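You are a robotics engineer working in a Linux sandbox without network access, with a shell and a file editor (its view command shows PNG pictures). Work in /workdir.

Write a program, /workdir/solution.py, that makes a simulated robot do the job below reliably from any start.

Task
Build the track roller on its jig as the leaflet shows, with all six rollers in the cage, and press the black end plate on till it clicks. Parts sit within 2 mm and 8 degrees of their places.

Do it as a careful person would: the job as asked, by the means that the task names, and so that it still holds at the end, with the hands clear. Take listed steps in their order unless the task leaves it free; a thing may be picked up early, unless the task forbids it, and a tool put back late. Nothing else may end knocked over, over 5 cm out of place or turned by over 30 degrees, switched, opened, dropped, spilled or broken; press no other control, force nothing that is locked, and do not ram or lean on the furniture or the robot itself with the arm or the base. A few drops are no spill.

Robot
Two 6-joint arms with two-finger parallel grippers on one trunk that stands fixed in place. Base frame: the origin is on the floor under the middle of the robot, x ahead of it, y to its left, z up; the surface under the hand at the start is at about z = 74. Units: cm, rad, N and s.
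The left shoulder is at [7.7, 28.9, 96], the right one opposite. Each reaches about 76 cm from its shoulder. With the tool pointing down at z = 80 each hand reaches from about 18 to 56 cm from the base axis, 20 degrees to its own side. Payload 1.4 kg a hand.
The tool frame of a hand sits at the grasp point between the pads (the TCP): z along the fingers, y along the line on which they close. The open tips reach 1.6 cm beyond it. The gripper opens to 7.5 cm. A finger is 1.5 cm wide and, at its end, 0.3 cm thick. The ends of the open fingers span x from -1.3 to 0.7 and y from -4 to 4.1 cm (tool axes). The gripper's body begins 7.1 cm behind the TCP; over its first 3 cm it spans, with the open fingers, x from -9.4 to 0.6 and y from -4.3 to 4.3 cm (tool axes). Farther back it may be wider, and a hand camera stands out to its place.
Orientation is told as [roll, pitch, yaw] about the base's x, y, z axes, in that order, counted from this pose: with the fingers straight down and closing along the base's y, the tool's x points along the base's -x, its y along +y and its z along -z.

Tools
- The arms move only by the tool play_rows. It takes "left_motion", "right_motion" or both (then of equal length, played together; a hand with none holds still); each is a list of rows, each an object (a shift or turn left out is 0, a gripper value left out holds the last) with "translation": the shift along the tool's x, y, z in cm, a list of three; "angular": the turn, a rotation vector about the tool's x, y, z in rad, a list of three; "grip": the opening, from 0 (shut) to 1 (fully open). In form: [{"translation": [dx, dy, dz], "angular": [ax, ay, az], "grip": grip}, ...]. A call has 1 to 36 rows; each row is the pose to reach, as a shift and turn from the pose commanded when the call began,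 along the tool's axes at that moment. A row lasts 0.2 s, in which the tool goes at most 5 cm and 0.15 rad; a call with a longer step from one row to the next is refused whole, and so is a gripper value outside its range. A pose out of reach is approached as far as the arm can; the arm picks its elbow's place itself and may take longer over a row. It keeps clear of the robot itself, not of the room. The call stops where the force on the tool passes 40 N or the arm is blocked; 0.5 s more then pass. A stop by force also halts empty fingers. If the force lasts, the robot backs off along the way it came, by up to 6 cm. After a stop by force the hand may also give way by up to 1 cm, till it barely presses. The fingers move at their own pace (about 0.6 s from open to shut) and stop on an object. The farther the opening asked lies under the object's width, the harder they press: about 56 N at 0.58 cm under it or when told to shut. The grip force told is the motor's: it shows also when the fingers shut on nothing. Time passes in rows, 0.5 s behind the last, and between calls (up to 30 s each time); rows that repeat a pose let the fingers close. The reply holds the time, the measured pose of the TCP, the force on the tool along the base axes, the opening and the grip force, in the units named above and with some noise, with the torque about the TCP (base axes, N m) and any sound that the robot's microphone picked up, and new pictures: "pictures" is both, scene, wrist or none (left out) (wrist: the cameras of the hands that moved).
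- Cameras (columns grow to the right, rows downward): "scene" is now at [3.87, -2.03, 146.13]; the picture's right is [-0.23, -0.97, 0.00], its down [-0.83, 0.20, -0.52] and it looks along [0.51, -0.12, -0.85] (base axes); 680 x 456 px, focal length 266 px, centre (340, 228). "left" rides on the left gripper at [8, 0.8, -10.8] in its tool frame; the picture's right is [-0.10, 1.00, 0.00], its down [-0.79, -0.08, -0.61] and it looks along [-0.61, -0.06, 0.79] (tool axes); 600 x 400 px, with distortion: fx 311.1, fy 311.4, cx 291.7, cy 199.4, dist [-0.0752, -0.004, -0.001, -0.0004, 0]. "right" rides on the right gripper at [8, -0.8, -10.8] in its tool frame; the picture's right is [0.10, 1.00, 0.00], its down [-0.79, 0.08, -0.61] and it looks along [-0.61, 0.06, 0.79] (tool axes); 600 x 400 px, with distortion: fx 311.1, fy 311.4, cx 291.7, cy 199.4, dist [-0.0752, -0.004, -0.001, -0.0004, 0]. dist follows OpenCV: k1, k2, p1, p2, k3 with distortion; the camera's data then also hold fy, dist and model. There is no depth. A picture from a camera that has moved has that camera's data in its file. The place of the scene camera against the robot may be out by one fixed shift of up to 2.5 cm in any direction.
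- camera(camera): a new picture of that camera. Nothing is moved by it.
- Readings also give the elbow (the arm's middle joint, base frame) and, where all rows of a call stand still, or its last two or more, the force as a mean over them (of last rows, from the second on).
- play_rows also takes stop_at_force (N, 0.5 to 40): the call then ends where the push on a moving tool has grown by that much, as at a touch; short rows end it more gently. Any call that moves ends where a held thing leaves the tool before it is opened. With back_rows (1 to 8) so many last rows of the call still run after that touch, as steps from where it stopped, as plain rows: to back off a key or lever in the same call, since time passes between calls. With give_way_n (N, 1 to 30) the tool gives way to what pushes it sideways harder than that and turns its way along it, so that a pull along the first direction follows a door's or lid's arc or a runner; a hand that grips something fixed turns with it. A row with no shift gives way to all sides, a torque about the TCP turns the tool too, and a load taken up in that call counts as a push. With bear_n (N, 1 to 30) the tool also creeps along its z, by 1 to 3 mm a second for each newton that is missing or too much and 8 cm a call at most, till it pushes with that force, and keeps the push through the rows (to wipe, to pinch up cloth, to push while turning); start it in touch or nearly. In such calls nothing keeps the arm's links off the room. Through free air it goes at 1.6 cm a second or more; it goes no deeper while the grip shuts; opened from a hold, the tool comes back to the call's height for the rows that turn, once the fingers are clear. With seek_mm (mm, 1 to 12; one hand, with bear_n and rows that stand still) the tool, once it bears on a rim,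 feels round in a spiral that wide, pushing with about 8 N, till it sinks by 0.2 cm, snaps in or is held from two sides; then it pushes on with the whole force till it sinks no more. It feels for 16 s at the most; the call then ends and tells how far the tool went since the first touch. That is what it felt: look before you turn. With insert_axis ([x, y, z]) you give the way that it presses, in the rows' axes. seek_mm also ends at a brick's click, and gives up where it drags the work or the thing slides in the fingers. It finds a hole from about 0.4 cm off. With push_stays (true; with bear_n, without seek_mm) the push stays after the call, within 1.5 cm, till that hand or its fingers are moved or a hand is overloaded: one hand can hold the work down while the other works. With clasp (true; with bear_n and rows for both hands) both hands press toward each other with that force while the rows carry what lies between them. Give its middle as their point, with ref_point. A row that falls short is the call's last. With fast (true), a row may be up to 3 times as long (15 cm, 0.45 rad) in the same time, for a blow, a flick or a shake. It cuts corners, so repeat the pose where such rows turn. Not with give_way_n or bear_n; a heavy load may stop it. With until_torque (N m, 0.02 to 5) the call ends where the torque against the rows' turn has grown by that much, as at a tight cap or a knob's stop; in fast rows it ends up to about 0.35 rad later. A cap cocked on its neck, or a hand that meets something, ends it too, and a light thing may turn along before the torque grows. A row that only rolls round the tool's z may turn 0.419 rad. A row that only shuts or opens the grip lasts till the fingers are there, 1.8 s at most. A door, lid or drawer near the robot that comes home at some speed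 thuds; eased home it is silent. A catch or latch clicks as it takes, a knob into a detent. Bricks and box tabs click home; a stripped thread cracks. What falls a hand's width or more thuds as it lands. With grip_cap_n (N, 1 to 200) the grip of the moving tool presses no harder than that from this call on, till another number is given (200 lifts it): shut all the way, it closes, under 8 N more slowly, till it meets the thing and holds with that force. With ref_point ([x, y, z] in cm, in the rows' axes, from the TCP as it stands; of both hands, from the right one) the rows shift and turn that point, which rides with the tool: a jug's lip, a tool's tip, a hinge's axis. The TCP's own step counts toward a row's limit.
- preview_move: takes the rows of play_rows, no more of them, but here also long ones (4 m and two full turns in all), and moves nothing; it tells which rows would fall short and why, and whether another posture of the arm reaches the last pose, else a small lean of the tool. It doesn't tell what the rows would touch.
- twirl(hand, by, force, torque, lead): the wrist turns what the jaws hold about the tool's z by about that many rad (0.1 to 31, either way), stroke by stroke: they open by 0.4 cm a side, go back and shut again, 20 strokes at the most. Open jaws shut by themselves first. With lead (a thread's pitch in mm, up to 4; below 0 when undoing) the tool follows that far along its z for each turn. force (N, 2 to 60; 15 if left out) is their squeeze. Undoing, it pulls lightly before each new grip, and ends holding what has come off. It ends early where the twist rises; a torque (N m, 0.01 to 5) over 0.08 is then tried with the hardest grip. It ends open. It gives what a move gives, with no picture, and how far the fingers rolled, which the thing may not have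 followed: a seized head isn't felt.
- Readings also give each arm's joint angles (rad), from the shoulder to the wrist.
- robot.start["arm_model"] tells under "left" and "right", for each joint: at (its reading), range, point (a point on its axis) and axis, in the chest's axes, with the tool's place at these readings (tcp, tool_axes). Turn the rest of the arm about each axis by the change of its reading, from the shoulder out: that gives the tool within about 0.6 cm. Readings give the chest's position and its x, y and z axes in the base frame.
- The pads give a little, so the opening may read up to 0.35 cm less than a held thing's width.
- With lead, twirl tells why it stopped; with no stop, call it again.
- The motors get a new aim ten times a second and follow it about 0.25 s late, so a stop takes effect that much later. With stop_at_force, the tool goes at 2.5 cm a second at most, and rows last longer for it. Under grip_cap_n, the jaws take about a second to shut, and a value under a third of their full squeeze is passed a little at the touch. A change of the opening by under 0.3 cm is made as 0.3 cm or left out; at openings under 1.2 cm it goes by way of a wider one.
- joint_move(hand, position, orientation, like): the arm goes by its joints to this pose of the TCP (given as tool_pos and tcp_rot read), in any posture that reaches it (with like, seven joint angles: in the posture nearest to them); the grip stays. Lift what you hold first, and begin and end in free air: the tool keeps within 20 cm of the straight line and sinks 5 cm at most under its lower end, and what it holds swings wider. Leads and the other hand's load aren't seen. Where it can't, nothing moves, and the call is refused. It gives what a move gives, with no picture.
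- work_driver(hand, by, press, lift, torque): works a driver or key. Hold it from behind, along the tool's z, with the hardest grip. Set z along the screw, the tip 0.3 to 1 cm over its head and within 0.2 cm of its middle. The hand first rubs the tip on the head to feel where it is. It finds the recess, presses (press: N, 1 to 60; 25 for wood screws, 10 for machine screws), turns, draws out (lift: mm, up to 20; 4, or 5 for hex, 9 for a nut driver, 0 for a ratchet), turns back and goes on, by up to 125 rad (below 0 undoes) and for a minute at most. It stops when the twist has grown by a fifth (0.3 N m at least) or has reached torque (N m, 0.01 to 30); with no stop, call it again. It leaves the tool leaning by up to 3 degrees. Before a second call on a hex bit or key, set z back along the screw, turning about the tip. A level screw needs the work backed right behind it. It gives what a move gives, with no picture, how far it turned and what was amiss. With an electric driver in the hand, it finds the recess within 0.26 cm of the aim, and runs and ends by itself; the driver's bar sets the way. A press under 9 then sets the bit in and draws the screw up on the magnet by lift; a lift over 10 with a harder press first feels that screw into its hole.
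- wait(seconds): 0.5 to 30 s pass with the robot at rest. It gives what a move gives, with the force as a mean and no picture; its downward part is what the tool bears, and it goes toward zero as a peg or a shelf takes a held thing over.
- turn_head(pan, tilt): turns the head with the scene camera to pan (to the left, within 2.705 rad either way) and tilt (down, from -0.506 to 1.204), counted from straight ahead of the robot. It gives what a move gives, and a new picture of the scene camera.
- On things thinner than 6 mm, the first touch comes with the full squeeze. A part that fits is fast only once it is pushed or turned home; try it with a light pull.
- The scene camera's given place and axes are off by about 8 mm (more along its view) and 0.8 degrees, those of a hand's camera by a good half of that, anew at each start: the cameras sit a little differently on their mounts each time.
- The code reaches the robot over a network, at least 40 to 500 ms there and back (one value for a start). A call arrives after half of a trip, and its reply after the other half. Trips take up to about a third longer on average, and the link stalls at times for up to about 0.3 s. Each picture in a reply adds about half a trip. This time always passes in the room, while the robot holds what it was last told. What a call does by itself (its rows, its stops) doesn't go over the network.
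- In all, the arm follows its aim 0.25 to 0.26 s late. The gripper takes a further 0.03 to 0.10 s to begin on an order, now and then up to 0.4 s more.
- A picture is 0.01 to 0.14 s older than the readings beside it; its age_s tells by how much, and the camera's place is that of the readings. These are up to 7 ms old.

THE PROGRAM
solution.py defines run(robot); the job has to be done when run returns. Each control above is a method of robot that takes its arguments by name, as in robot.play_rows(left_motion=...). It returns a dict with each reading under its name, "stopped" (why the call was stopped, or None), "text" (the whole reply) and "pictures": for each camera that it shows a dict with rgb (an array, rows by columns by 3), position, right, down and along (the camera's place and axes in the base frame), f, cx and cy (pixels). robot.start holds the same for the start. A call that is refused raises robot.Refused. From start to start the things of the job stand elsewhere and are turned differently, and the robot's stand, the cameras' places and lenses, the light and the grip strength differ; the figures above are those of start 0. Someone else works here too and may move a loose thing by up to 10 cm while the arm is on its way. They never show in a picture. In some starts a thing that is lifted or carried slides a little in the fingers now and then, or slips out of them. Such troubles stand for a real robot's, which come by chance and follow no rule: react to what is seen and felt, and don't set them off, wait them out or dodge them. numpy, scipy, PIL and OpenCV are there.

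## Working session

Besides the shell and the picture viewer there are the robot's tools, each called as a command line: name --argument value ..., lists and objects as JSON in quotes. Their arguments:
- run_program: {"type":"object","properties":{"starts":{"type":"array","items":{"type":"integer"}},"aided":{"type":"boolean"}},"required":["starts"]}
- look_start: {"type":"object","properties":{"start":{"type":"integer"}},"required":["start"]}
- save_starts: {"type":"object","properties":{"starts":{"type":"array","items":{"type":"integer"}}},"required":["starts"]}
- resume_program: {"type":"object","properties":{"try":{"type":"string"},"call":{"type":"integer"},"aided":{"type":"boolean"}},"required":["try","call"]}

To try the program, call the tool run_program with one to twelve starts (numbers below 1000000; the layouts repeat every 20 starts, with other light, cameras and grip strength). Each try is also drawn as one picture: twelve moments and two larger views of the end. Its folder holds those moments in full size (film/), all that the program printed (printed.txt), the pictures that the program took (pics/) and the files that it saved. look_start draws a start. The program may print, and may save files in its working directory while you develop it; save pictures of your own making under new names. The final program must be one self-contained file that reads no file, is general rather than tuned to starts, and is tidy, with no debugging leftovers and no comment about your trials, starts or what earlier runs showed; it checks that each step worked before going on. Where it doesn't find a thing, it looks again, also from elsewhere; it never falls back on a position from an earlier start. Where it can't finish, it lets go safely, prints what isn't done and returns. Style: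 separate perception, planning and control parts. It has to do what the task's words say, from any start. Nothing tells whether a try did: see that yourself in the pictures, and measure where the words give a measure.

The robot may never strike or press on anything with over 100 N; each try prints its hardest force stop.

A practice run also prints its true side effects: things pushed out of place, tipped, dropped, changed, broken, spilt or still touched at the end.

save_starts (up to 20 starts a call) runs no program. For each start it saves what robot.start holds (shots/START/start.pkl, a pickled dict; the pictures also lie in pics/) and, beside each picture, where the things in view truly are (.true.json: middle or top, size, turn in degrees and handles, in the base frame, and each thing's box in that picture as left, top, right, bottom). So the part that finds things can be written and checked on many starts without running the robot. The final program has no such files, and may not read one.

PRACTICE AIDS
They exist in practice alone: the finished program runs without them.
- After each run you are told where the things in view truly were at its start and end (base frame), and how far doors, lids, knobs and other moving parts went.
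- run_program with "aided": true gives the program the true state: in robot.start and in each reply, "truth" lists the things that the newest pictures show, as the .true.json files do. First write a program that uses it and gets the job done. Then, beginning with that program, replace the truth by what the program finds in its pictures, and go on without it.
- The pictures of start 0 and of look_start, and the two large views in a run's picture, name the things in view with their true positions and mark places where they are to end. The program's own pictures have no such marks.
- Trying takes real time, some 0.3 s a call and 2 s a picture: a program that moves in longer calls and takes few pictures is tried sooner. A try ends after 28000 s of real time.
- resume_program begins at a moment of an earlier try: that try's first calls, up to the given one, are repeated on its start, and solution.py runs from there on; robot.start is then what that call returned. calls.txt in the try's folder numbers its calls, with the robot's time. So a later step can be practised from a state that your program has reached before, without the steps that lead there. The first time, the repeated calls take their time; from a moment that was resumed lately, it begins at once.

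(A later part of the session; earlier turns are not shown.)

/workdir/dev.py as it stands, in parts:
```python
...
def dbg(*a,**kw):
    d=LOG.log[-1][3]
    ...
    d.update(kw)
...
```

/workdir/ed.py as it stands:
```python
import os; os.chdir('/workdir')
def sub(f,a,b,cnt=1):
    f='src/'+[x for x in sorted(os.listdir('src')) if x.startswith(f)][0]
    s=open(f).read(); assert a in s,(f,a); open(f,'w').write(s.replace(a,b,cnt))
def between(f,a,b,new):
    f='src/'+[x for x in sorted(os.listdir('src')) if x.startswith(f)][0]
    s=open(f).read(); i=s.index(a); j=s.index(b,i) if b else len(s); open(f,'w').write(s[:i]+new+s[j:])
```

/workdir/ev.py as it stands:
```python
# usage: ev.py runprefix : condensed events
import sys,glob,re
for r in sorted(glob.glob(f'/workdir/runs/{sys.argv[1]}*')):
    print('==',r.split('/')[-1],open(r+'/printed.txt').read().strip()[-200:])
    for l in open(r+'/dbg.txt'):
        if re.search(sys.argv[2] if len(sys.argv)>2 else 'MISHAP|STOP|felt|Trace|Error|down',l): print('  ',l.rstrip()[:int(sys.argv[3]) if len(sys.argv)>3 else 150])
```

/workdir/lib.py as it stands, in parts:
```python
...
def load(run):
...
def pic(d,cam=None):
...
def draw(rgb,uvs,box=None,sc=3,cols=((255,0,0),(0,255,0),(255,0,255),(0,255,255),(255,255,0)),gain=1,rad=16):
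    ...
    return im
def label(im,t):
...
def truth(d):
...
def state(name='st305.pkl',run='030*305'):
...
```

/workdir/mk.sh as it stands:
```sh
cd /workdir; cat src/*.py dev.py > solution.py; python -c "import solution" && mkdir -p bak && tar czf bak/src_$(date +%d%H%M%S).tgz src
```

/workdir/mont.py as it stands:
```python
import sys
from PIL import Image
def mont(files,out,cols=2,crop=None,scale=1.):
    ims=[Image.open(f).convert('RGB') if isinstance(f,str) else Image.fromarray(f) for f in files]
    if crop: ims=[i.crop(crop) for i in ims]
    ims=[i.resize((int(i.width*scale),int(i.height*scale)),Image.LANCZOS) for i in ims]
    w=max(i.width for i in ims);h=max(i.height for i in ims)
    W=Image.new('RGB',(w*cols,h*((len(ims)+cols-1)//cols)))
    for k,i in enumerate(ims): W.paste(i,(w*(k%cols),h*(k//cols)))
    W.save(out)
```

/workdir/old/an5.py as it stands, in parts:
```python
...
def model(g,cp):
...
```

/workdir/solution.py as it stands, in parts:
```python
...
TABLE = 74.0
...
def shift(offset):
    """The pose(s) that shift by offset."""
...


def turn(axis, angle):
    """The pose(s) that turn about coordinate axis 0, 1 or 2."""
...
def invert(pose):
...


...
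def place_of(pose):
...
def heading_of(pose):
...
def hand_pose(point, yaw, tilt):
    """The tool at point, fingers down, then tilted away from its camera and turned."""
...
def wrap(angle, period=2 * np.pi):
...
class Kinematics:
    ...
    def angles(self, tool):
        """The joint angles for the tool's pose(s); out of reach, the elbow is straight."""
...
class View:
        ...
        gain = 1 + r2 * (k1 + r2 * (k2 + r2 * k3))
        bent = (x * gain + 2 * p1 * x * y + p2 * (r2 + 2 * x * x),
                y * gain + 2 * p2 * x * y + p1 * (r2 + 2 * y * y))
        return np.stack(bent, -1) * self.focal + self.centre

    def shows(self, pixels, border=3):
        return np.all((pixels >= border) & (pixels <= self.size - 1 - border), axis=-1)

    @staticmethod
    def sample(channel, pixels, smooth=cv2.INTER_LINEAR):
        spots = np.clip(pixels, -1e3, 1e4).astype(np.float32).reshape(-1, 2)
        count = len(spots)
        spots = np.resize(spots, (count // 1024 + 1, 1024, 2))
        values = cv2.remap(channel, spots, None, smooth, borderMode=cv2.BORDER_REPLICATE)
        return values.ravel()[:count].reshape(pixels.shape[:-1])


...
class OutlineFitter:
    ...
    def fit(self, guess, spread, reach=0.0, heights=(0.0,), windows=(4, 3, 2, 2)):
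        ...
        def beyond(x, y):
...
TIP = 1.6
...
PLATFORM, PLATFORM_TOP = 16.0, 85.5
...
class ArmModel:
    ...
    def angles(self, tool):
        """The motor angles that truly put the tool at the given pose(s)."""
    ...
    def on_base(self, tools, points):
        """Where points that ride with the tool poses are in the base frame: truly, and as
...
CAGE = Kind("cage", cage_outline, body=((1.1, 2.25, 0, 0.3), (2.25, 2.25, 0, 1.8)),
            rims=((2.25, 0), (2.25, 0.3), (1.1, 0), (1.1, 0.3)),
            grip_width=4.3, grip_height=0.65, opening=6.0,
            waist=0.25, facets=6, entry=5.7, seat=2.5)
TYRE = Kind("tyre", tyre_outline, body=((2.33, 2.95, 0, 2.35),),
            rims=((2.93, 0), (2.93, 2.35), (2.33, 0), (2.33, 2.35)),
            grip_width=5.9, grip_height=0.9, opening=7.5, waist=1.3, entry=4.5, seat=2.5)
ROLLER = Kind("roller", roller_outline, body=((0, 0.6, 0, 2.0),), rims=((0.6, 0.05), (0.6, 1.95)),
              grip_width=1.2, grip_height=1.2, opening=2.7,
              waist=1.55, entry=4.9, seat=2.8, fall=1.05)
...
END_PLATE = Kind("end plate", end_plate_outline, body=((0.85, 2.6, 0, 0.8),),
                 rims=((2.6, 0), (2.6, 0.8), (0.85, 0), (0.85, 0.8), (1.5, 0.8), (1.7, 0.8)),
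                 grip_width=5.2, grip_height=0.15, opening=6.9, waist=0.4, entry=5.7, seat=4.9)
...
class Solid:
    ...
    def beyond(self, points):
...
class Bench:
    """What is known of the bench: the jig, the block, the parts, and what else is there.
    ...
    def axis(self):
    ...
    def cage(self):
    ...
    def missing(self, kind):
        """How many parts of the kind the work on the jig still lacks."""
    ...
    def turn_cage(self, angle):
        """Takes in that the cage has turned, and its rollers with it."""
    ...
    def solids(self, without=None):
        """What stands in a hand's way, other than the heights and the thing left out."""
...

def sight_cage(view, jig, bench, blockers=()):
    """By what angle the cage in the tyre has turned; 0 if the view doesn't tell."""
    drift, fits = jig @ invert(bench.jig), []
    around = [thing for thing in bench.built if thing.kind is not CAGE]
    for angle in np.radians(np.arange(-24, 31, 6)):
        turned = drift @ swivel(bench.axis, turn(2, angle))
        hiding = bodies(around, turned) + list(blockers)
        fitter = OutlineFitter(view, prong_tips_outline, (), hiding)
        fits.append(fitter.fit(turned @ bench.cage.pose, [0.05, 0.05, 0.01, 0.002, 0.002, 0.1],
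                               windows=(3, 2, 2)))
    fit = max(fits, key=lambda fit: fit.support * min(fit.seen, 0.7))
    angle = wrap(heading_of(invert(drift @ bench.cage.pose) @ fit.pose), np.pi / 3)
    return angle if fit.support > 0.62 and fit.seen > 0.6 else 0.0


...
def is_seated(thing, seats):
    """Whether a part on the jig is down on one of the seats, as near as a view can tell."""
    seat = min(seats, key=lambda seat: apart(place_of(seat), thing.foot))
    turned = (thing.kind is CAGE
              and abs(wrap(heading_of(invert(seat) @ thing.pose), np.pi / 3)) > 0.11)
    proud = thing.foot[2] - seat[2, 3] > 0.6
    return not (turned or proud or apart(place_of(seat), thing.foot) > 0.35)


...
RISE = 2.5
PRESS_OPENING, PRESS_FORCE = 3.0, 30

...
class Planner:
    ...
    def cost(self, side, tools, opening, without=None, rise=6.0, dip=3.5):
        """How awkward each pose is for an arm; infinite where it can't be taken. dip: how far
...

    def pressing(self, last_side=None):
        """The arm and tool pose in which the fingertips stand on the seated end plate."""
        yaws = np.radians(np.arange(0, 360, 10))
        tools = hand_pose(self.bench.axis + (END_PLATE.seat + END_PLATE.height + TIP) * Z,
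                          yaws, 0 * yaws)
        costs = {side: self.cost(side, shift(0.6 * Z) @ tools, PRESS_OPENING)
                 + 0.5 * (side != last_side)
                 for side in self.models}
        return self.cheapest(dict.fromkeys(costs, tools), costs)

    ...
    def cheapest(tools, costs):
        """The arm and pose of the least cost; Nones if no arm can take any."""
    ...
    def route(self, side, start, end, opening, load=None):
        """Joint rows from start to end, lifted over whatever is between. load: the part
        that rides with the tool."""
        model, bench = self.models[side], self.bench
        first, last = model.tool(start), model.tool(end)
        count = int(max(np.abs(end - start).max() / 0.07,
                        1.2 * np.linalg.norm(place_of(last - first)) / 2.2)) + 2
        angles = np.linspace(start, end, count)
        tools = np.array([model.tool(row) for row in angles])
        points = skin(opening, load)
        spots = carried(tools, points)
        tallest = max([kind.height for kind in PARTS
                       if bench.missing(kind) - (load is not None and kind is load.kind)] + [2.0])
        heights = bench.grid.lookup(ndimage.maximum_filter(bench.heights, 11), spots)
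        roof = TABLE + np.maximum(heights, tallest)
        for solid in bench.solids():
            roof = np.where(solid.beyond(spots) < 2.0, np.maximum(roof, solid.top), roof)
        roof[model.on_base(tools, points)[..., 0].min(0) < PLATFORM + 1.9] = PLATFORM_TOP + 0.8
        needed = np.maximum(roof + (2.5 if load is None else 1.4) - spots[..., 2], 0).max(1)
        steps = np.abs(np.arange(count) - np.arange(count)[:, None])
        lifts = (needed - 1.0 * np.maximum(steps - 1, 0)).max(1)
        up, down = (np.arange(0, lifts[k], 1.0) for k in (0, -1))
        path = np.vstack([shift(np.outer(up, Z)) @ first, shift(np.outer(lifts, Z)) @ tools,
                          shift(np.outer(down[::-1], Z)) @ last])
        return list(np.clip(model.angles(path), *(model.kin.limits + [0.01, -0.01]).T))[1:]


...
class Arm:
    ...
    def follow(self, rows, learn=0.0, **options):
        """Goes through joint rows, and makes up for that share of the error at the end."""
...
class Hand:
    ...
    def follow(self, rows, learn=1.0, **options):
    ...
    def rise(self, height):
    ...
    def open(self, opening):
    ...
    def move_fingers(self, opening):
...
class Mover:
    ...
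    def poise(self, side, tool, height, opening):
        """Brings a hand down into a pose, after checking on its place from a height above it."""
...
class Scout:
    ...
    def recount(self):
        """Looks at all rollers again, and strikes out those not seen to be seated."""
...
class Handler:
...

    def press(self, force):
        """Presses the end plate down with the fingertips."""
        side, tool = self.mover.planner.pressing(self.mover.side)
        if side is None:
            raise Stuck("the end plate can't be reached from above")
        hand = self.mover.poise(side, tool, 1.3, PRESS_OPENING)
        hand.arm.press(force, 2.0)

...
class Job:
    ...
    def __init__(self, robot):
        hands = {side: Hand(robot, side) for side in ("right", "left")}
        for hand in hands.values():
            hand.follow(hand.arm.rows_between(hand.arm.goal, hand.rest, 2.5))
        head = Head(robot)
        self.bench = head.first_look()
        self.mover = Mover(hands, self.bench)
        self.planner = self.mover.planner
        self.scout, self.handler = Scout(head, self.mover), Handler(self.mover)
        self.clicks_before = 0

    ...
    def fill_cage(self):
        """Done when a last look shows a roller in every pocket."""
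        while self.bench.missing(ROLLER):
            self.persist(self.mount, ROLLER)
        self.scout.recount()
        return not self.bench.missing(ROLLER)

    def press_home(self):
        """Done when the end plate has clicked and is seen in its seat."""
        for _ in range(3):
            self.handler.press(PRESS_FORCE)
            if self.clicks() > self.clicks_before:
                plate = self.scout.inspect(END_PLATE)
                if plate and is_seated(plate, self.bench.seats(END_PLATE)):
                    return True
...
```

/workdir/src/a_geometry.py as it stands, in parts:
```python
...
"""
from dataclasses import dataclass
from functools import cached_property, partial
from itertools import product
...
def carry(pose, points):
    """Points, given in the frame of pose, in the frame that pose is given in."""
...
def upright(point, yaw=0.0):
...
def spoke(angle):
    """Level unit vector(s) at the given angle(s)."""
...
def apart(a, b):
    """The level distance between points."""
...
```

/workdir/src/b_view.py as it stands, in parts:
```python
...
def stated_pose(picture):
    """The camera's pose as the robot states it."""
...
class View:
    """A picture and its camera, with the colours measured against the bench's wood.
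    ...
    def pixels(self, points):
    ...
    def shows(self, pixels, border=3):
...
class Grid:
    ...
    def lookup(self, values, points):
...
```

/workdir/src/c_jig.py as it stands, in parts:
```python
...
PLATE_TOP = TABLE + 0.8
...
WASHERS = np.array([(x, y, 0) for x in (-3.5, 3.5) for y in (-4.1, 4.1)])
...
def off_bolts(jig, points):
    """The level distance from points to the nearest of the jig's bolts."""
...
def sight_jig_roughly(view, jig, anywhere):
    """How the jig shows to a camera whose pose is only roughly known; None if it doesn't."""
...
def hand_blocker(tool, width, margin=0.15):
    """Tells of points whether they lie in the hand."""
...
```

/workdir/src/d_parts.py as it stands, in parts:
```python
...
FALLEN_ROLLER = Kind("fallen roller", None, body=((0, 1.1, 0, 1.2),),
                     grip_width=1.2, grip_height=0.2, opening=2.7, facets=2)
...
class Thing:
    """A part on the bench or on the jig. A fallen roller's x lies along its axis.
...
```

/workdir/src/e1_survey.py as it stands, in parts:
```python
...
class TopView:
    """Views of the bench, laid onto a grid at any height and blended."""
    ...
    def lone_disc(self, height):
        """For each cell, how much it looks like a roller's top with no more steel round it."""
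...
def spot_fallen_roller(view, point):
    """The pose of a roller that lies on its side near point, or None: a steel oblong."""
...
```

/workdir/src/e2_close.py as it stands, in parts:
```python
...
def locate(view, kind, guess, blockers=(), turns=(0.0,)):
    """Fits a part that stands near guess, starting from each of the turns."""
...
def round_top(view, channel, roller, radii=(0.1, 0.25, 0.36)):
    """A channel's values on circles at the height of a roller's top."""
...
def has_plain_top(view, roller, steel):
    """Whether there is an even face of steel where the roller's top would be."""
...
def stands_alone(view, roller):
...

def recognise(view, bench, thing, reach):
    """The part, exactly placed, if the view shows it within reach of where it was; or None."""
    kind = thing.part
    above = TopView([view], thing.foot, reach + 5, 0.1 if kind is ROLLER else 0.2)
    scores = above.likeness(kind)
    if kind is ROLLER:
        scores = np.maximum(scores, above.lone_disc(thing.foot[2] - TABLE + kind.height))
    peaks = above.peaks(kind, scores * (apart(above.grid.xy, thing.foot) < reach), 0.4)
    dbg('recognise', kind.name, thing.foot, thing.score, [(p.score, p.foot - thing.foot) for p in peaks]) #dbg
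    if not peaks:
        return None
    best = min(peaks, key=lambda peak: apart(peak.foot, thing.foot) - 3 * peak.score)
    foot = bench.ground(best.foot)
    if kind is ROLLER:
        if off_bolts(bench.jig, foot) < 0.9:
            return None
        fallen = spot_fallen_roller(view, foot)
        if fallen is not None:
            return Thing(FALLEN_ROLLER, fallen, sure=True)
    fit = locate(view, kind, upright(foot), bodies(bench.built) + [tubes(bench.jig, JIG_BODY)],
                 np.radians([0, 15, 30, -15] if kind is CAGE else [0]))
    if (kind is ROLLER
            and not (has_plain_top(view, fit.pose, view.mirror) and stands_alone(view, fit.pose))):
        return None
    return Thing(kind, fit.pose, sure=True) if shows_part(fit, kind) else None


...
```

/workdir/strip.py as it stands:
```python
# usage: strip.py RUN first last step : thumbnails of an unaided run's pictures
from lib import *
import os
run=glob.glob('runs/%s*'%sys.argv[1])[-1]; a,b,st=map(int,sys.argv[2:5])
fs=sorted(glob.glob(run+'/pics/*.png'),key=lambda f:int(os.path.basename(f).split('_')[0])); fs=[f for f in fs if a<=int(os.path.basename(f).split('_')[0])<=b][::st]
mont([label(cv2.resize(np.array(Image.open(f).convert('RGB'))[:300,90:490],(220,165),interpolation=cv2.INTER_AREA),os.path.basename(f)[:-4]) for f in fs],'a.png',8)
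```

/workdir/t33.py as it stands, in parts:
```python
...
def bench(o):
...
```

```bash
cd /workdir && python - <<'E'
from ed import *
sub('f_','''        roof = TABLE + np.maximum(heights, tallest)
        for solid in bench.solids():
            roof = np.where(solid.beyond(spots) < 2.0, np.maximum(roof, solid.top), roof)
        roof[model.on_base(tools, points)[..., 0].min(0) < PLATFORM + 1.9] = PLATFORM_TOP + 0.8
        needed = np.maximum(roof + (2.5 if load is None else 1.4) - spots[..., 2], 0).max(1)
''','''        roof = TABLE + np.maximum(heights, tallest)
        roof[model.on_base(tools, points)[..., 0].min(0) < PLATFORM + 1.9] = PLATFORM_TOP + 0.8
        roof += 2.5 if load is None else 1.4
        for solid in bench.solids():
            roof = np.where(solid.beyond(spots) < 2.0, np.maximum(roof, solid.top + 2.5), roof)
        needed = np.maximum(roof - spots[..., 2], 0).max(1)
''')
between('f_','    def pressing(','    @staticmethod','''    def over_work(self, height, last_side=None, angle=0.0):
        """The arm and upright tool pose with the fingertips about the jig's axis, at a height
        over the table, from which the hand can still turn by angle."""
        yaws = np.radians(np.arange(0, 360, 10))
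        tools = hand_pose(self.bench.axis + (height + TIP) * Z, yaws, 0 * yaws)
        costs = {side: 0.5 * (side != last_side)
                 + np.max([self.cost(side, shift(0.6 * Z) @ tools @ turn(2, -turned), WORK_OPENING)
                           for turned in (0, angle)], axis=0)
                 for side in self.models}
        return self.cheapest(dict.fromkeys(costs, tools), costs)

''')
sub('f_','PRESS_OPENING, PRESS_FORCE = 3.0, 30','WORK_OPENING, PRESS_FORCE = 3.0, 30')
sub('h_','''        side, tool = self.mover.planner.pressing(self.mover.side)
''','''        side, tool = self.mover.planner.over_work(END_PLATE.seat + END_PLATE.height,
                                                  self.mover.side)
''')
sub('h_','1.3, PRESS_OPENING)','1.3, WORK_OPENING)')
sub('h_','''    def press(self, force):
''','''    def turn_work(self, angle):
        """Turns the race by its neck, and with it all that stands on its flange."""
        side, tool = self.mover.planner.over_work(TYRE.seat + TYRE.height + 0.25,
                                                  self.mover.side, angle)
        if side is None:
            return
        hand = self.mover.poise(side, tool, 1.3, WORK_OPENING)
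        hand.move_fingers(0)
        dbg('TURN', np.degrees(angle), hand.arm.width, 10 * (place_of(hand.tool) - place_of(tool))) #dbg
        hand.follow(list(hand.angles(tool @ turn(2, np.linspace(0, -angle, 12)))), 0.0)
        dbg('  turned', 10 * (place_of(hand.tool) - place_of(tool)), hand.arm.reply[hand.side + '_contact_force']) #dbg
        hand.open(WORK_OPENING)
        self.bench.turn_cage(angle)
        hand.rise(2.5)

    def press(self, force):
''')
sub('h_','''        """Done when a last look shows a roller in every pocket."""''','''        """Done when a last look shows a roller in every pocket. A cage that has been nudged
        round is turned back."""''')
sub('h_','''        self.scout.recount()
        return not self.bench.missing(ROLLER)
''','''        self.scout.recount()
        if self.bench.missing(ROLLER):
            return False
        angle = cage_turn(self.bench.cage.pose, self.bench.seats(CAGE)[0])
        if abs(angle) < 0.07 or self.turns_back == 3:
            return True
        self.turns_back += 1
        self.handler.turn_work(angle)
        return False
''')
sub('h_','self.clicks_before = 0','self.clicks_before = self.turns_back = 0')
sub('e2','''def sight_cage(''','''def cage_turn(start, end):
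    """The least angle that turns a cage's pockets from one pose to the other."""
    return wrap(heading_of(invert(start) @ end), np.pi / 3)


def sight_cage(''')
sub('e2','angle = wrap(heading_of(invert(drift @ bench.cage.pose) @ fit.pose), np.pi / 3)','angle = cage_turn(drift @ bench.cage.pose, fit.pose)')
sub('e2','''    turned = (thing.kind is CAGE
              and abs(wrap(heading_of(invert(seat) @ thing.pose), np.pi / 3)) > 0.11)
''','''    turned = thing.kind is CAGE and abs(cage_turn(seat, thing.pose)) > 0.11
''')
E
grep -n "PRESS_OPENING\|pressing" src/*.py dev*.py
cat > dev_turn.py <<'E'

_seats=Bench.seats
def seats(self,kind):
    s=_seats(self,kind)
    if kind is CAGE and self.missing(CAGE): s=[s[0]@turn(2,[0.1,-0.2,0.35,-0.5,0.5,-0.12][int(abs(self.axis[0]*100))%6])]
    return s
Bench.seats=seats
E
sh mk.sh; cat src/*.py dev.py dev_turn.py > solution.py
```

```text
(no output)
```

run_program --starts '[1130,414,1246,1252,1257,1260]' --aided true

```text
start 1130: the program ran to its end; ended at 1881 s after 628 calls; force stops 0; side effects: none; picture: runs/037_start1130/film.png
truly, at the start (base frame, cm): flanged inner race middle [56.7, 12.2, 75.8], turned 175.0 degrees; brass cage middle [30.5, 23.9, 74.9], turned -51.0 degrees; steel tyre middle [49.8, 21.0, 75.2], turned -103.0 degrees; bearing roller middle [26.3, 10.5, 75.0], turned -31.0 degrees; bearing roller middle [41.9, 27.3, 75.0], turned 70.0 degrees; bearing roller middle [46.5, 9.8, 75.8], turned 39.0 degrees; bearing roller middle [39.3, 5.2, 75.8], turned 36.0 degrees; bearing roller middle [35.1, 5.7, 75.0], turned 13.0 degrees; bearing roller middle [37.2, -18.0, 75.0], turned 86.0 degrees; black end plate middle [31.1, -2.8, 74.4], turned -139.0 degrees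; roller block middle [42.3, -5.0, 74.6], turned -90.0 degrees; green steel type middle [44.9, -20.3, 77.0], turned -90.0 degrees; red steel type middle [44.9, -24.7, 77.0], turned 0.0 degrees; purple steel type middle [49.7, -20.3, 77.0], turned -90.0 degrees; type block middle [47.3, -22.5, 75.1], turned -90.0 degrees; white steel type middle [49.7, -24.7, 77.0], turned -180.0 degrees
truly, at the end (base frame, cm): flanged inner race middle [43.8, 8.5, 77.8], turned 138.0 degrees; steel tyre middle [43.9, 8.5, 77.7], turned -100.0 degrees; black end plate middle [43.8, 8.5, 79.3], turned -169.0 degrees; green hose plug middle [33.9, 43.9, 74.7], turned -180.0 degrees; red hose plug middle [38.4, 56.9, 74.7], turned -180.0 degrees; blue steel type middle [44.9, -51.3, 77.0], turned 0.0 degrees; blue hose plug middle [42.9, 41.4, 74.7], turned -180.0 degrees; orange steel type middle [44.9, -55.7, 77.0], turned -90.0 degrees; type block middle [47.3, -53.5, 75.1], turned -90.0 degrees; yellow hose plug middle [47.4, 54.9, 74.7], turned -180.0 degrees; yellow steel type middle [49.7, -51.3, 77.0], turned -90.0 degrees; red steel type middle [44.9, -24.7, 77.0], turned 0.0 degrees; green steel type middle [44.9, -20.3, 77.0], turned -90.0 degrees; brass wedge middle [55.8, -43.0, 77.2], turned -90.0 degrees
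The track roller is built.

start 414: the program ran to its end; ended at 1635 s after 588 calls; force stops 0; side effects: none; picture: runs/037_start414/film.png
truly, at the start (base frame, cm): flanged inner race middle [37.8, 1.2, 75.8], turned 70.0 degrees; brass cage middle [48.9, 23.3, 74.9], turned -5.0 degrees; steel tyre middle [62.4, 4.3, 75.2], turned -165.0 degrees; bearing roller middle [32.3, -5.1, 75.0], turned 101.0 degrees; bearing roller middle [36.7, -12.1, 75.0], turned 63.0 degrees; bearing roller middle [46.2, -19.0, 75.0], turned 104.0 degrees; bearing roller middle [48.9, -3.7, 74.6], turned 179.0 degrees; bearing roller middle [55.8, 6.9, 75.0], turned -15.0 degrees; bearing roller middle [54.0, 15.8, 75.0], turned 26.0 degrees; black end plate middle [63.3, -7.1, 74.4], turned -46.0 degrees; roller block middle [47.3, -10.0, 74.6], turned -90.0 degrees; green steel type middle [49.9, -25.3, 77.0], turned -90.0 degrees; red steel type middle [49.9, -29.7, 77.0], turned 0.0 degrees; purple steel type middle [54.7, -25.3, 77.0], turned -90.0 degrees; green hose plug middle [38.9, 38.9, 74.7], turned -180.0 degrees; type block middle [52.3, -27.5, 75.1], turned -90.0 degrees
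truly, at the end (base frame, cm): flanged inner race middle [48.8, 3.5, 77.8], turned 70.0 degrees; steel tyre middle [48.9, 3.5, 77.7], turned -166.0 degrees; black end plate middle [48.8, 3.5, 79.3], turned -48.0 degrees; green hose plug middle [38.9, 38.9, 74.7], turned -180.0 degrees; red hose plug middle [43.4, 51.9, 74.7], turned -180.0 degrees; blue hose plug middle [47.9, 36.4, 74.7], turned -180.0 degrees; blue steel type middle [49.9, -56.3, 77.0], turned 0.0 degrees; orange steel type middle [49.9, -60.7, 77.0], turned -90.0 degrees; yellow hose plug middle [52.4, 49.9, 74.7], turned -180.0 degrees; red steel type middle [49.9, -29.7, 77.0], turned 0.0 degrees; type block middle [52.3, -58.5, 75.1], turned -90.0 degrees; yellow steel type middle [54.7, -56.3, 77.0], turned -90.0 degrees
The track roller is built.

start 1246: the program ran to its end; ended at 1210 s after 450 calls; force stops 0; side effects: none; picture: runs/037_start1246/film.png
truly, at the start (base frame, cm): flanged inner race middle [34.2, 4.6, 75.8], turned -137.0 degrees; brass cage middle [19.9, 2.6, 74.9], turned 46.0 degrees; steel tyre middle [41.7, -15.4, 75.2], turned -160.0 degrees; bearing roller middle [40.6, -25.0, 75.0], turned -15.0 degrees; bearing roller middle [23.6, -37.0, 75.0], turned -79.0 degrees; bearing roller middle [41.4, 2.9, 75.0], turned -12.0 degrees; bearing roller middle [48.6, 1.1, 75.0], turned -42.0 degrees; bearing roller middle [21.7, -21.5, 75.0], turned 40.0 degrees; bearing roller middle [41.5, -34.2, 75.0], turned -81.0 degrees; black end plate middle [47.3, -23.7, 74.4], turned 98.0 degrees; green steel type middle [34.9, -40.3, 77.0], turned -90.0 degrees; purple steel type middle [39.7, -40.3, 77.0], turned -90.0 degrees; red steel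 type middle [34.9, -44.7, 77.0], turned 0.0 degrees; white steel type middle [39.7, -44.7, 77.0], turned -180.0 degrees; type block middle [37.3, -42.5, 75.1], turned -90.0 degrees; roller block middle [32.3, -25.0, 74.6], turned -90.0 degrees
truly, at the end (base frame, cm): flanged inner race middle [33.8, -11.5, 77.8], turned -128.0 degrees; brass cage middle [33.8, -11.5, 77.4], turned 149.0 degrees; steel tyre middle [33.8, -11.4, 77.7], turned -81.0 degrees; bearing roller middle [35.4, -10.6, 77.8], turned 12.0 degrees; bearing roller middle [33.8, -13.1, 77.8], turned -80.0 degrees; bearing roller middle [32.4, -10.6, 77.8], turned -3.0 degrees; bearing roller middle [32.4, -12.3, 77.8], turned 95.0 degrees; bearing roller middle [35.3, -12.3, 77.8], turned -33.0 degrees; bearing roller middle [33.8, -9.7, 77.8], turned -74.0 degrees; black end plate middle [33.8, -11.5, 79.3], turned 138.0 degrees; red steel type middle [34.9, -44.7, 77.0], turned 0.0 degrees; green steel type middle [34.9, -40.3, 77.0], turned -90.0 degrees; red hose plug middle [28.4, 36.9, 74.7], turned -180.0 degrees; white steel type middle [39.7, -44.7, 77.0], turned -180.0 degrees; type block middle [37.3, -42.5, 75.1], turned -90.0 degrees; purple steel type middle [39.7, -40.3, 77.0], turned -90.0 degrees
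The track roller is built.

start 1252: the program ran to its end; ended at 1330 s after 504 calls; force stops 0; side effects: none; picture: runs/037_start1252/film.png
truly, at the start (base frame, cm): flanged inner race middle [23.1, 27.4, 75.8], turned 24.0 degrees; brass cage middle [33.5, 21.0, 74.9], turned 107.0 degrees; steel tyre middle [33.4, 32.8, 75.2], turned 135.0 degrees; bearing roller middle [23.1, 18.5, 75.0], turned -96.0 degrees; bearing roller middle [38.7, 19.8, 75.0], turned 130.0 degrees; bearing roller middle [42.8, 9.7, 75.0], turned 101.0 degrees; bearing roller middle [41.2, 1.6, 75.0], turned 1.0 degrees; bearing roller middle [35.6, 11.8, 75.8], turned 55.0 degrees; bearing roller middle [46.3, -0.3, 75.0], turned -100.0 degrees; black end plate middle [18.7, -2.0, 74.4], turned -68.0 degrees; red steel type middle [34.9, -24.7, 77.0], turned 0.0 degrees; blue steel type middle [34.9, -51.3, 77.0], turned 0.0 degrees; white steel type middle [39.7, -24.7, 77.0], turned -180.0 degrees; brass wedge middle [45.8, -43.0, 77.2], turned -90.0 degrees; yellow steel type middle [39.7, -51.3, 77.0], turned -90.0 degrees; green steel type middle [34.9, -20.3, 77.0], turned -90.0 degrees
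truly, at the end (base frame, cm): flanged inner race middle [33.8, 8.5, 77.8], turned -90.0 degrees; steel tyre middle [33.8, 8.6, 77.7], turned 151.0 degrees; black end plate middle [33.8, 8.5, 79.3], turned 172.0 degrees; green hose plug middle [23.9, 43.9, 74.7], turned -180.0 degrees; blue steel type middle [34.9, -51.3, 77.0], turned 0.0 degrees; red hose plug middle [28.4, 56.9, 74.7], turned -180.0 degrees; orange steel type middle [34.9, -55.7, 77.0], turned -90.0 degrees; blue hose plug middle [32.9, 41.4, 74.7], turned -180.0 degrees; yellow steel type middle [39.7, -51.3, 77.0], turned -90.0 degrees; type block middle [37.3, -53.5, 75.1], turned -90.0 degrees; yellow hose plug middle [37.4, 54.9, 74.7], turned -180.0 degrees; brass wedge middle [45.8, -43.0, 77.2], turned -90.0 degrees; red steel type middle [34.9, -24.7, 77.0], turned 0.0 degrees; wedge block middle [45.8, -43.0, 75.2], turned -90.0 degrees; white steel type middle [39.7, -24.7, 77.0], turned -180.0 degrees; green steel type middle [34.9, -20.3, 77.0], turned -90.0 degrees
The track roller is built.

start 1257: the program ran to its end; ended at 1119 s after 448 calls; force stops 0; side effects: none; picture: runs/037_start1257/film.png
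truly, at the start (base frame, cm): flanged inner race middle [45.9, 18.7, 75.8], turned -10.0 degrees; brass cage middle [40.5, -13.8, 74.9], turned -120.0 degrees; steel tyre middle [57.4, 10.8, 75.2], turned -57.0 degrees; bearing roller middle [33.2, -9.8, 75.0], turned 89.0 degrees; bearing roller middle [45.7, -20.5, 75.0], turned -162.0 degrees; bearing roller middle [53.6, -13.4, 75.0], turned -125.0 degrees; bearing roller middle [37.0, 11.1, 75.0], turned 168.0 degrees; bearing roller middle [33.9, 3.9, 75.0], turned 67.0 degrees; bearing roller middle [33.7, -0.9, 75.0], turned -76.0 degrees; black end plate middle [28.7, 7.0, 74.4], turned -75.0 degrees; roller block middle [51.1, -5.4, 74.6], turned -45.0 degrees; blue hose plug middle [18.8, 27.8, 74.7], turned -135.0 degrees; green steel type middle [63.8, -14.4, 77.0], turned -45.0 degrees; leaflet middle [61.1, 30.6, 87.3], turned -41.0 degrees; purple steel type middle [67.2, -11.0, 77.0], turned -45.0 degrees; red steel type middle [66.9, -17.5, 77.0], turned 45.0 degrees
truly, at the end (base frame, cm): flanged inner race middle [42.7, 5.1, 77.8], turned -53.0 degrees; steel tyre middle [42.7, 5.1, 77.7], turned -62.0 degrees; black end plate middle [42.7, 5.1, 79.3], turned -84.0 degrees; hose chart middle [27.0, 65.9, 87.3], turned -45.0 degrees; blue hose plug middle [18.8, 27.8, 74.7], turned -135.0 degrees
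The track roller is built.

start 1260: the program ran to its end; ended at 1164 s after 454 calls; force stops 0; side effects: none; picture: runs/037_start1260/film.png
truly, at the start (base frame, cm): flanged inner race middle [52.4, 16.5, 75.8], turned -125.0 degrees; brass cage middle [50.9, -0.3, 74.9], turned -179.0 degrees; steel tyre middle [56.6, -10.3, 75.2], turned 2.0 degrees; bearing roller middle [33.3, -2.2, 75.0], turned -107.0 degrees; bearing roller middle [56.3, 5.4, 75.0], turned 36.0 degrees; bearing roller middle [41.4, 8.9, 75.0], turned -5.0 degrees; bearing roller middle [26.9, -22.4, 75.0], turned -19.0 degrees; bearing roller middle [35.5, -10.6, 75.0], turned -127.0 degrees; black end plate middle [54.2, -20.5, 74.4], turned 48.0 degrees; red hose plug middle [38.4, 41.9, 74.7], turned -180.0 degrees; green hose plug middle [33.9, 28.9, 74.7], turned -180.0 degrees; roller block middle [42.3, -20.0, 74.6], turned -90.0 degrees; yellow hose plug middle [47.4, 39.9, 74.7], turned -180.0 degrees; blue hose plug middle [42.9, 26.4, 74.7], turned -180.0 degrees; green steel type middle [44.9, -35.3, 77.0], turned -90.0 degrees; purple steel type middle [49.7, -35.3, 77.0], turned -90.0 degrees
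truly, at the end (base frame, cm): flanged inner race middle [43.8, -6.5, 77.8], turned -147.0 degrees; brass cage middle [43.8, -6.5, 77.4], turned 150.0 degrees; steel tyre middle [43.8, -6.5, 77.7], turned 32.0 degrees; bearing roller middle [45.3, -7.4, 77.8], turned 88.0 degrees; bearing roller middle [42.3, -7.3, 77.8], turned 32.0 degrees; bearing roller middle [42.3, -5.6, 77.8], turned -18.0 degrees; bearing roller middle [43.7, -8.2, 77.8], turned -145.0 degrees; bearing roller middle [43.8, -4.8, 77.8], turned -171.0 degrees; black end plate middle [43.8, -6.5, 79.3], turned 77.0 degrees; red hose plug middle [38.4, 41.9, 74.7], turned -180.0 degrees; red steel type middle [44.9, -39.7, 77.0], turned 0.0 degrees; green hose plug middle [33.9, 28.9, 74.7], turned -180.0 degrees; green steel type middle [44.9, -35.3, 77.0], turned -90.0 degrees; type block middle [47.3, -37.5, 75.1], turned -90.0 degrees; white steel type middle [49.7, -39.7, 77.0], turned -180.0 degrees; blue steel type middle [44.9, -66.3, 77.0], turned 0.0 degrees
The track roller is built.
```

```bash
cd /workdir; python tol.py 037; python ev.py 037 'MISHAP|STOP|TURN|  turned \[|Trace|Error'; grep -v " jig \| gap \| work \| load \| turned " runs/037_start1130/dbg.txt | awk '$1<130' | cut -c1-140 | head -50
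```

```text
037_start1130 626 629 cage turn 2.0 cage off 0.00 tyre off 0.10 roller vs jig 0.11 vs cage turn 0.09 vs cage 0.09 tilt 0
037_start1246 448 451 cage turn -1.0 cage off 0.00 tyre off 0.10 roller vs jig 0.18 vs cage turn 0.18 vs cage 0.18 tilt 0
037_start1252 447 505 cage turn 0.0 cage off 0.10 tyre off 0.10 roller vs jig 0.14 vs cage turn 0.14 vs cage 0.08 tilt 0
037_start1257 446 449 cage turn -0.0 cage off 0.10 tyre off 0.00 roller vs jig 0.16 vs cage turn 0.16 vs cage 0.13 tilt 0
037_start1260 452 455 cage turn 0.0 cage off 0.00 tyre off 0.00 roller vs jig 0.11 vs cage turn 0.11 vs cage 0.11 tilt 0
037_start414 586 589 cage turn 0.0 cage off 0.10 tyre off 0.10 roller vs jig 0.18 vs cage turn 0.18 vs cage 0.11 tilt 0
== 037_start1130 The track roller is built.
   86 STOPPED stopped in row 5 (left hand): the held thing left the tool; the commanded pose is now the measured one
   86 MISHAP the roller left the fingers
   551 TURN -29.13 1.62 [0.1 0.2 0.2]
   552   turned [0.2 -1.6 1.2] [0.70 -0.20 4.30]
== 037_start1246 The track roller is built.
   381 TURN 29.13 1.58 [0.2 -0.4 1.1]
   382   turned [1.5 -0.2 2.0] [0.70 0.00 1.80]
== 037_start1252 The track roller is built.
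   439 TURN 6.53 1.61 [-0.5 0.4 0.7]
   440   turned [0.2 0.8 1.6] [0.90 -0.10 0.50]
== 037_start1257 The track roller is built.
   394 TURN 7.12 1.60 [0.1 0.1 -0.5]
   395   turned [0.5 -0.4 -0.1] [1.40 -1.00 2.00]
== 037_start1260 The track roller is built.
   333 MISHAP the roller is no longer there
   388 TURN 9.05 1.60 [0.4 0.0 -0.4]
   389   turned [0.9 0.3 0.9] [2.30 2.60 1.90]
== 037_start414 The track roller is built.
   102 STOPPED stopped in row 5 (right hand): the held thing left the tool; the commanded pose is now the measured one
   102 MISHAP the inner race left the fingers
   497 TURN 7.94 1.62 [-0.1 -0.5 -0.7]
   498   turned [0.6 -1.3 0.5] [2.20 -0.70 2.50]
34 calibrated right 9 [0.4 0.4 0.4 0.4 0.4 0.1]
66 calibrated left 10 [0.3 0.6 0.3 0.3 0.4 0.2]
70 recognise roller [39.6 4.8 74.0] 0.52 []
74 recognise roller [40.1 6.5 74.8] 1.00 [[0.41 [0.1 0.2 -0.8]]]
74 locate roller 0.79 1.00 [0.0 -2.4 -0.0]
74 TAKE roller [40.2 6.5 74.8] left 1.40 [320.0 15.0] [340.0 15.0]
78 locate roller 0.65 1.00 [0.4 -0.9 0.0]
78   off [1.0 -0.2 -0.2]
81 locate roller 0.62 1.00 [-0.2 -0.4 0.0]
81   off [0.0 0.8 -0.3]
83   shut 1.06 [0.2 0.8 -0.1]
86 STOPPED stopped in row 5 (left hand): the held thing left the tool; the commanded pose is now the measured one
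86 MISHAP the roller left the fingers
104 rummage roller 0.35 [2.9 1.4 1.8] 10.90
108 recognise roller [47.6 11.2 74.8] 1.00 [[0.58 [0.0 0.0 -0.8]]]
108 locate roller 0.58 1.00 [-1.2 -1.0 -0.0]
112 recognise roller [47.5 11.1 74.8] 1.00 [[0.61 [0.1 0.1 -0.8]]]
112 locate roller 0.62 1.00 [-1.2 -0.9 -0.0]
112 TAKE roller [47.5 11.1 74.8] left 1.70 [30.0 8.0] [330.0 8.0]
116 locate roller 0.86 1.00 [-0.6 -0.1 -0.0]
116   off [-0.9 0.4 1.4]
118   shut 1.06 [0.6 0.8 -0.9]
123   down [36.0 19.2 74.0] [-1.4 0.3 -1.2]
```

```bash
cd /workdir && cat > t62.py <<'E'
from lib import *
import os
run='runs/036_start1130'; J=upright([43.8,8.5,74]); B,_=state(); B.jig=J; B.block=None; B.built=[]; B.loose=[]
R=np.array([39.3,5.2,74.8]); ims=[]
def dbg(*a,**k):
    if a and a[0] in('recognise','locate'): print('    ',a[0],a[2:5] if a[0]=='locate' else [round(p[0],2) for p in a[4]])
import lib; lib.dbg=dbg
for f in sorted(glob.glob(run+'/pics/*[tT].json'),key=lambda f:int(os.path.basename(f).split('_')[0])):
    n=int(os.path.basename(f).split('_')[0])
    if not (75<n<130 or 560<n<815): continue
    p=json.load(open(f)); e=np.array(p['position']); P=R+2*Z; dist=np.linalg.norm(e-P)
    if not 15<dist<29 or apart(e,P)>0.35*dist: continue
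    p['rgb']=np.array(Image.open(f[:-4]+'png').convert('RGB')); v=View(p,stated_pose(p)); c=v.pixels(P)
    if abs(c[0]-292)>70 or not 50<c[1]<200: continue
    fit=sight_jig_roughly(v,J,anywhere=True)
    if fit is None: continue
    v=View(p,J@invert(fit.pose)@v.pose); c=v.pixels(P); k=311/dist*3.6; print(n)
    t=recognise(v,B,Thing(ROLLER,upright(R)),2.0); A=TopView([v],R,7,0.1)
    print('   ->',t and (t.kind.name,t.foot),'disc',A.grid.lookup(A.lone_disc(2.8),R),'alone',round_top(v,v.mirror,upright(R),(0.75,0.88)).mean(),'plain',has_plain_top(v,upright(R),v.mirror))
    ims.append(label(draw(p['rgb'],[],box=(*(c-k),*(c+k)),sc=220/2/k),n))
mont([cv2.resize(i,(220,220)) for i in ims],'a.png',8)
E
python t62.py; grep -n "def off_bolts" -A6 src/c_jig.py; grep -n "WASHERS =\|PLATE_HALF.* =\|BOLT_BODY =" src/c_jig.py
```

```text
92
     recognise []
   -> None disc 0.3089428 alone 0.35034633 plain True
125
     recognise []
   -> None disc 0.31562108 alone 0.3993033 plain True
42:def off_bolts(jig, points):
43-    """The level distance from points to the nearest of the jig's bolts."""
44-    return np.min([apart(points, bolt) for bolt in carry(jig, WASHERS)], axis=0)
45-
46-
47-def jig_outline(eye):
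48-    edges = [ring_edge(eye, 2.176, 0.8, "near", COOL, 1, 60),
8:PLATE_HALF = (4.55, 5.15)
9:WASHERS = np.array([(x, y, 0) for x in (-3.5, 3.5) for y in (-4.1, 4.1)])
39:BOLT_BODY = ((0, 0.85, 0, 0.97), (0, 0.6, 0, 1.4))
```

View /workdir/a.png

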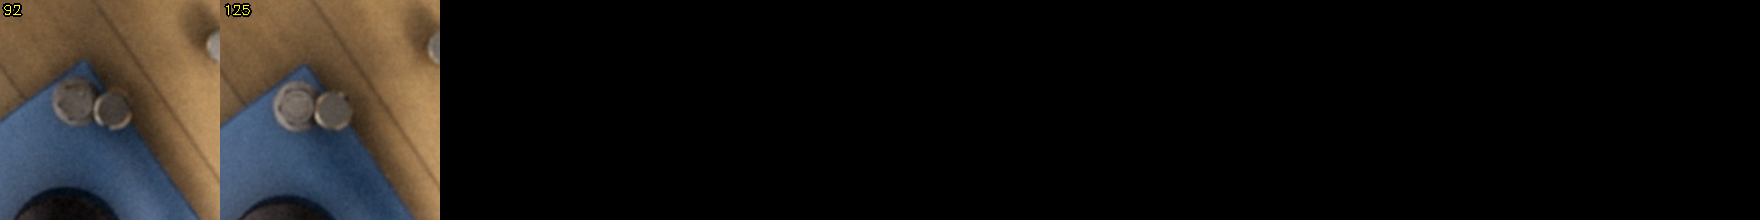

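```bash
cd /workdir && grep -n "def mirror" -B1 -A8 src/b_view.py; python - <<'E'
from ed import *
sub('a_','from dataclasses import dataclass\n','from copy import copy\nfrom dataclasses import dataclass\n')
sub('e2','''def recognise(''','''def without_bolts(view, jig):
    """The view with no metal at the jig's bolts, so that a roller beside one stands alone."""
    view, mirror = copy(view), view.mirror.copy()
    for bolt in carry(jig, WASHERS) * (X + Y) + (PLATE_TOP + ROLLER.height) * Z:
        rim = view.pixels(bolt + 0.8 * spoke(np.arange(16) * np.pi / 8))
        if view.shows(rim).all():
            cv2.fillConvexPoly(mirror, np.rint(rim).astype(np.int32), 0)
    view.mirror = mirror
    return view


def recognise(''')
sub('e2','''    kind = thing.part
    above''','''    kind, view = thing.part, without_bolts(view, bench.jig)
    above''')
E
python t62.py; grep -n "def shows" -A5 src/b_view.py; ls t5[0-9].py t6*.py | xargs grep -l recognise
```

```text
61-    @cached_property
62:    def mirror(self):
63-        """Steel, also where it mirrors something black."""
64-        return np.maximum(self.steel, ramp(-self.light, -0.32, -0.2))
65-
66-    @cached_property
67-    def brass(self):
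68-        return ramp(-self.hue, 0.1, 0.3)
69-
70-    @cached_property
92
     recognise [0.69]
     locate (0.662223860124747, 1.0, array([1.   , 0.692, 0.001]))
   -> ('roller', array([39.3  ,  5.169, 74.8  ])) disc 0.3089428 alone 0.35034633 plain True
125
     recognise [0.75]
     locate (0.6636260544260343, 1.0, array([-0.074, -0.894,  0.   ]))
   -> ('roller', array([39.293,  5.211, 74.8  ])) disc 0.31562108 alone 0.3993033 plain True
101:    def shows(self, pixels, border=3):
102-        return np.all((pixels >= border) & (pixels <= self.size - 1 - border), axis=-1)
103-
104-    @staticmethod
105-    def sample(channel, pixels, smooth=cv2.INTER_LINEAR):
106-        spots = np.clip(pixels, -1e3, 1e4).astype(np.float32).reshape(-1, 2)
t62.py
```

```bash
cd /workdir && cat > t63.py <<'E'
from lib import *
import lib
from multiprocessing import Pool
def job(run):
    L=load(run); B,_=state(); B.block=None; B.loose=[]; B.built=[]; rng=np.random.default_rng(1); out=[0,0,0,0]; hits=[]
    keep=lib.without_bolts
    for d in L:
        if not(d['pictures'] and 'pose' in d and d.get('width',0)>7 and not d.get('load')): continue
        J=[p for n,p in d.get('fits',[]) if n=='jig']
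        if not J or d['n']<67: continue
        v=View(pic(d),d['pose'],[hand_blocker(d['tool'],d['width']+0.1)]); 
        if apart(v.eye,place_of(J[0]))>9: continue
        B.jig=shift(np.r_[rng.normal(0,0.12,2),0])@upright(np.r_[J[0][:2,3],74],heading_of(J[0])); v=View(pic(d),upright(np.r_[J[0][:2,3],74],heading_of(J[0]))@invert(J[0])@d['pose'],v.blockers)
        T=truth(d); r=[t for t in T if t['name']=='flanged inner race' and t['centre'][2]>77]
        if not r or any(t['name']=='bearing roller' and 2.5<apart(t['centre'],r[0]['centre'])<9 for t in T): continue
        for b in carry(B.jig,WASHERS):
            t=Thing(ROLLER,upright(np.r_[b[:2]+rng.normal(0,0.7,2),74.8])); out[0]+=1
            for k,f in ((1,lambda v,j:v),(2,keep)):
                lib.without_bolts=f; g=recognise(v,B,t,2.0)
                if g: out[k]+=1; hits.append((d['n'],k,g.kind.name,round(float(off_bolts(B.jig,g.foot)),2),round(float(apart(g.foot,B.axis)),1)))
    lib.without_bolts=keep
    return run[-12:],out,hits[:8]
with Pool(6) as p:
    for r in p.map(job,sorted(glob.glob('/workdir/runs/03[57]_*'))): print(r)
E
time python t63.py
```

```text
('035_start424', [52, 0, 0, 0], [])
('035_start440', [56, 0, 0, 0], [])
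('035_start445', [52, 0, 1, 0], [(464, 2, 'fallen roller', 0.48, 4.9)])
('035_start451', [16, 0, 0, 0], [])
('035_start454', [36, 1, 3, 0], [(244, 2, 'fallen roller', 0.45, 4.9), (296, 2, 'fallen roller', 0.5, 5.0), (342, 1, 'fallen roller', 0.66, 4.8), (342, 2, 'fallen roller', 0.66, 4.8)])
('035_start460', [52, 0, 1, 0], [(247, 2, 'fallen roller', 0.33, 5.1)])
('035_start463', [36, 0, 0, 0], [])
('035_start466', [56, 1, 2, 0], [(199, 1, 'fallen roller', 0.67, 4.7), (199, 2, 'fallen roller', 0.67, 4.7), (383, 2, 'fallen roller', 0.58, 4.8)])
('035_start468', [28, 0, 0, 0], [])
('035_start472', [48, 1, 3, 0], [(119, 1, 'fallen roller', 0.64, 5.0), (155, 2, 'fallen roller', 0.57, 5.2), (284, 2, 'fallen roller', 0.53, 5.0), (316, 2, 'fallen roller', 0.61, 5.1)])
('035_start474', [36, 0, 0, 0], [])
('035_start477', [32, 2, 2, 0], [(369, 1, 'fallen roller', 0.72, 4.7), (369, 2, 'fallen roller', 0.72, 4.7), (402, 1, 'fallen roller', 0.73, 4.7), (402, 2, 'fallen roller', 0.73, 4.7)])
('37_start1130', [52, 2, 8, 0], [(185, 2, 'fallen roller', 0.46, 5.0), (313, 2, 'fallen roller', 0.46, 5.0), (345, 2, 'fallen roller', 0.36, 5.1), (420, 2, 'fallen roller', 0.46, 5.0), (453, 1, 'fallen roller', 0.56, 4.8), (453, 2, 'fallen roller', 0.56, 4.8), (489, 2, 'fallen roller', 0.52, 5.0), (559, 2, 'fallen roller', 0.45, 5.0)])
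('37_start1246', [60, 0, 0, 0], [])
('37_start1252', [52, 0, 1, 0], [(146, 2, 'fallen roller', 0.39, 5.1)])
('37_start1257', [36, 0, 1, 0], [(313, 2, 'fallen roller', 0.52, 4.9)])
('37_start1260', [60, 0, 0, 0], [])
('037_start414', [44, 1, 3, 0], [(504, 2, 'fallen roller', 0.63, 4.9), (560, 1, 'fallen roller', 0.68, 4.7), (560, 2, 'fallen roller', 0.68, 4.7), (586, 2, 'fallen roller', 0.57, 4.9)])
real	0m30.640s
user	0m55.395s
sys	0m2.738s
```

```bash
cd /workdir && python - <<'E'
from ed import *
between('e2','''    if kind is ROLLER:
        if off_bolts(bench.jig, foot) < 0.9:''','''    fit = locate(view, kind, upright(foot)''','''    fallen = spot_fallen_roller(view, foot) if kind is ROLLER else None
    if fallen is not None and off_bolts(bench.jig, place_of(fallen)) > 1.1:
        return Thing(FALLEN_ROLLER, fallen, sure=True)
''')
sub('e2','''    if (kind is ROLLER
            and not (has_plain_top(view, fit.pose, view.mirror) and stands_alone(view, fit.pose))):
''','''    if kind is ROLLER and not (has_plain_top(view, fit.pose, view.mirror)
                               and stands_alone(view, fit.pose)
                               and off_bolts(bench.jig, place_of(fit.pose)) > 0.9):
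''')
E
python t63.py; python t62.py;  grep -v " jig \| gap \| work \| turned " runs/037_start1260/dbg.txt | awk '$1>=322 && $1<=345' | cut -c1-140
```

```text
('035_start424', [52, 0, 0, 0], [])
('035_start440', [56, 0, 0, 0], [])
('035_start445', [52, 0, 0, 0], [])
('035_start451', [16, 0, 0, 0], [])
('035_start454', [36, 0, 0, 0], [])
('035_start460', [52, 0, 0, 0], [])
('035_start463', [36, 0, 0, 0], [])
('035_start466', [56, 0, 0, 0], [])
('035_start468', [28, 0, 0, 0], [])
('035_start472', [48, 0, 0, 0], [])
('035_start474', [36, 0, 0, 0], [])
('035_start477', [32, 0, 0, 0], [])
('37_start1130', [52, 0, 0, 0], [])
('37_start1246', [60, 0, 0, 0], [])
('37_start1252', [52, 0, 0, 0], [])
('37_start1257', [36, 0, 0, 0], [])
('37_start1260', [60, 0, 0, 0], [])
('037_start414', [44, 0, 0, 0], [])
92
     recognise [0.69]
     locate (0.662223860124747, 1.0, array([1.   , 0.692, 0.001]))
   -> ('roller', array([39.3  ,  5.169, 74.8  ])) disc 0.3089428 alone 0.35034633 plain True
125
     recognise [0.75]
     locate (0.6636260544260343, 1.0, array([-0.074, -0.894,  0.   ]))
   -> ('roller', array([39.293,  5.211, 74.8  ])) disc 0.31562108 alone 0.3993033 plain True
327 recognise roller [59.0 -30.0 74.0] 0.73 [[1.00 [0.1 0.1 0.0]]]
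327 locate roller 0.60 1.00 [0.5 0.2 -0.0]
327 TAKE roller [59.2 -29.9 74.0] right 6.80 [0.0 22.0] [20.0 22.0]
331 locate roller 0.27 1.00 [5.1 -3.5 0.0]
331   off [-1.0 2.7 -1.9]
333 locate roller 0.21 1.00 [-0.3 0.2 -0.0]
333 MISHAP the roller is no longer there
338 recognise roller [59.4 -30.2 74.2] 1.00 []
342 recognise roller [57.0 -24.0 74.0] 0.87 [[1.00 [-0.1 0.1 0.0]]]
342 locate roller 0.77 1.00 [-0.2 -0.4 -0.0]
342 TAKE roller [56.9 -24.0 74.0] right 5.60 [350.0 15.0] [20.0 15.0]
```

```bash
cd /workdir && python strip.py 036_start1130 805 850 1
```

```text
(no output)
```

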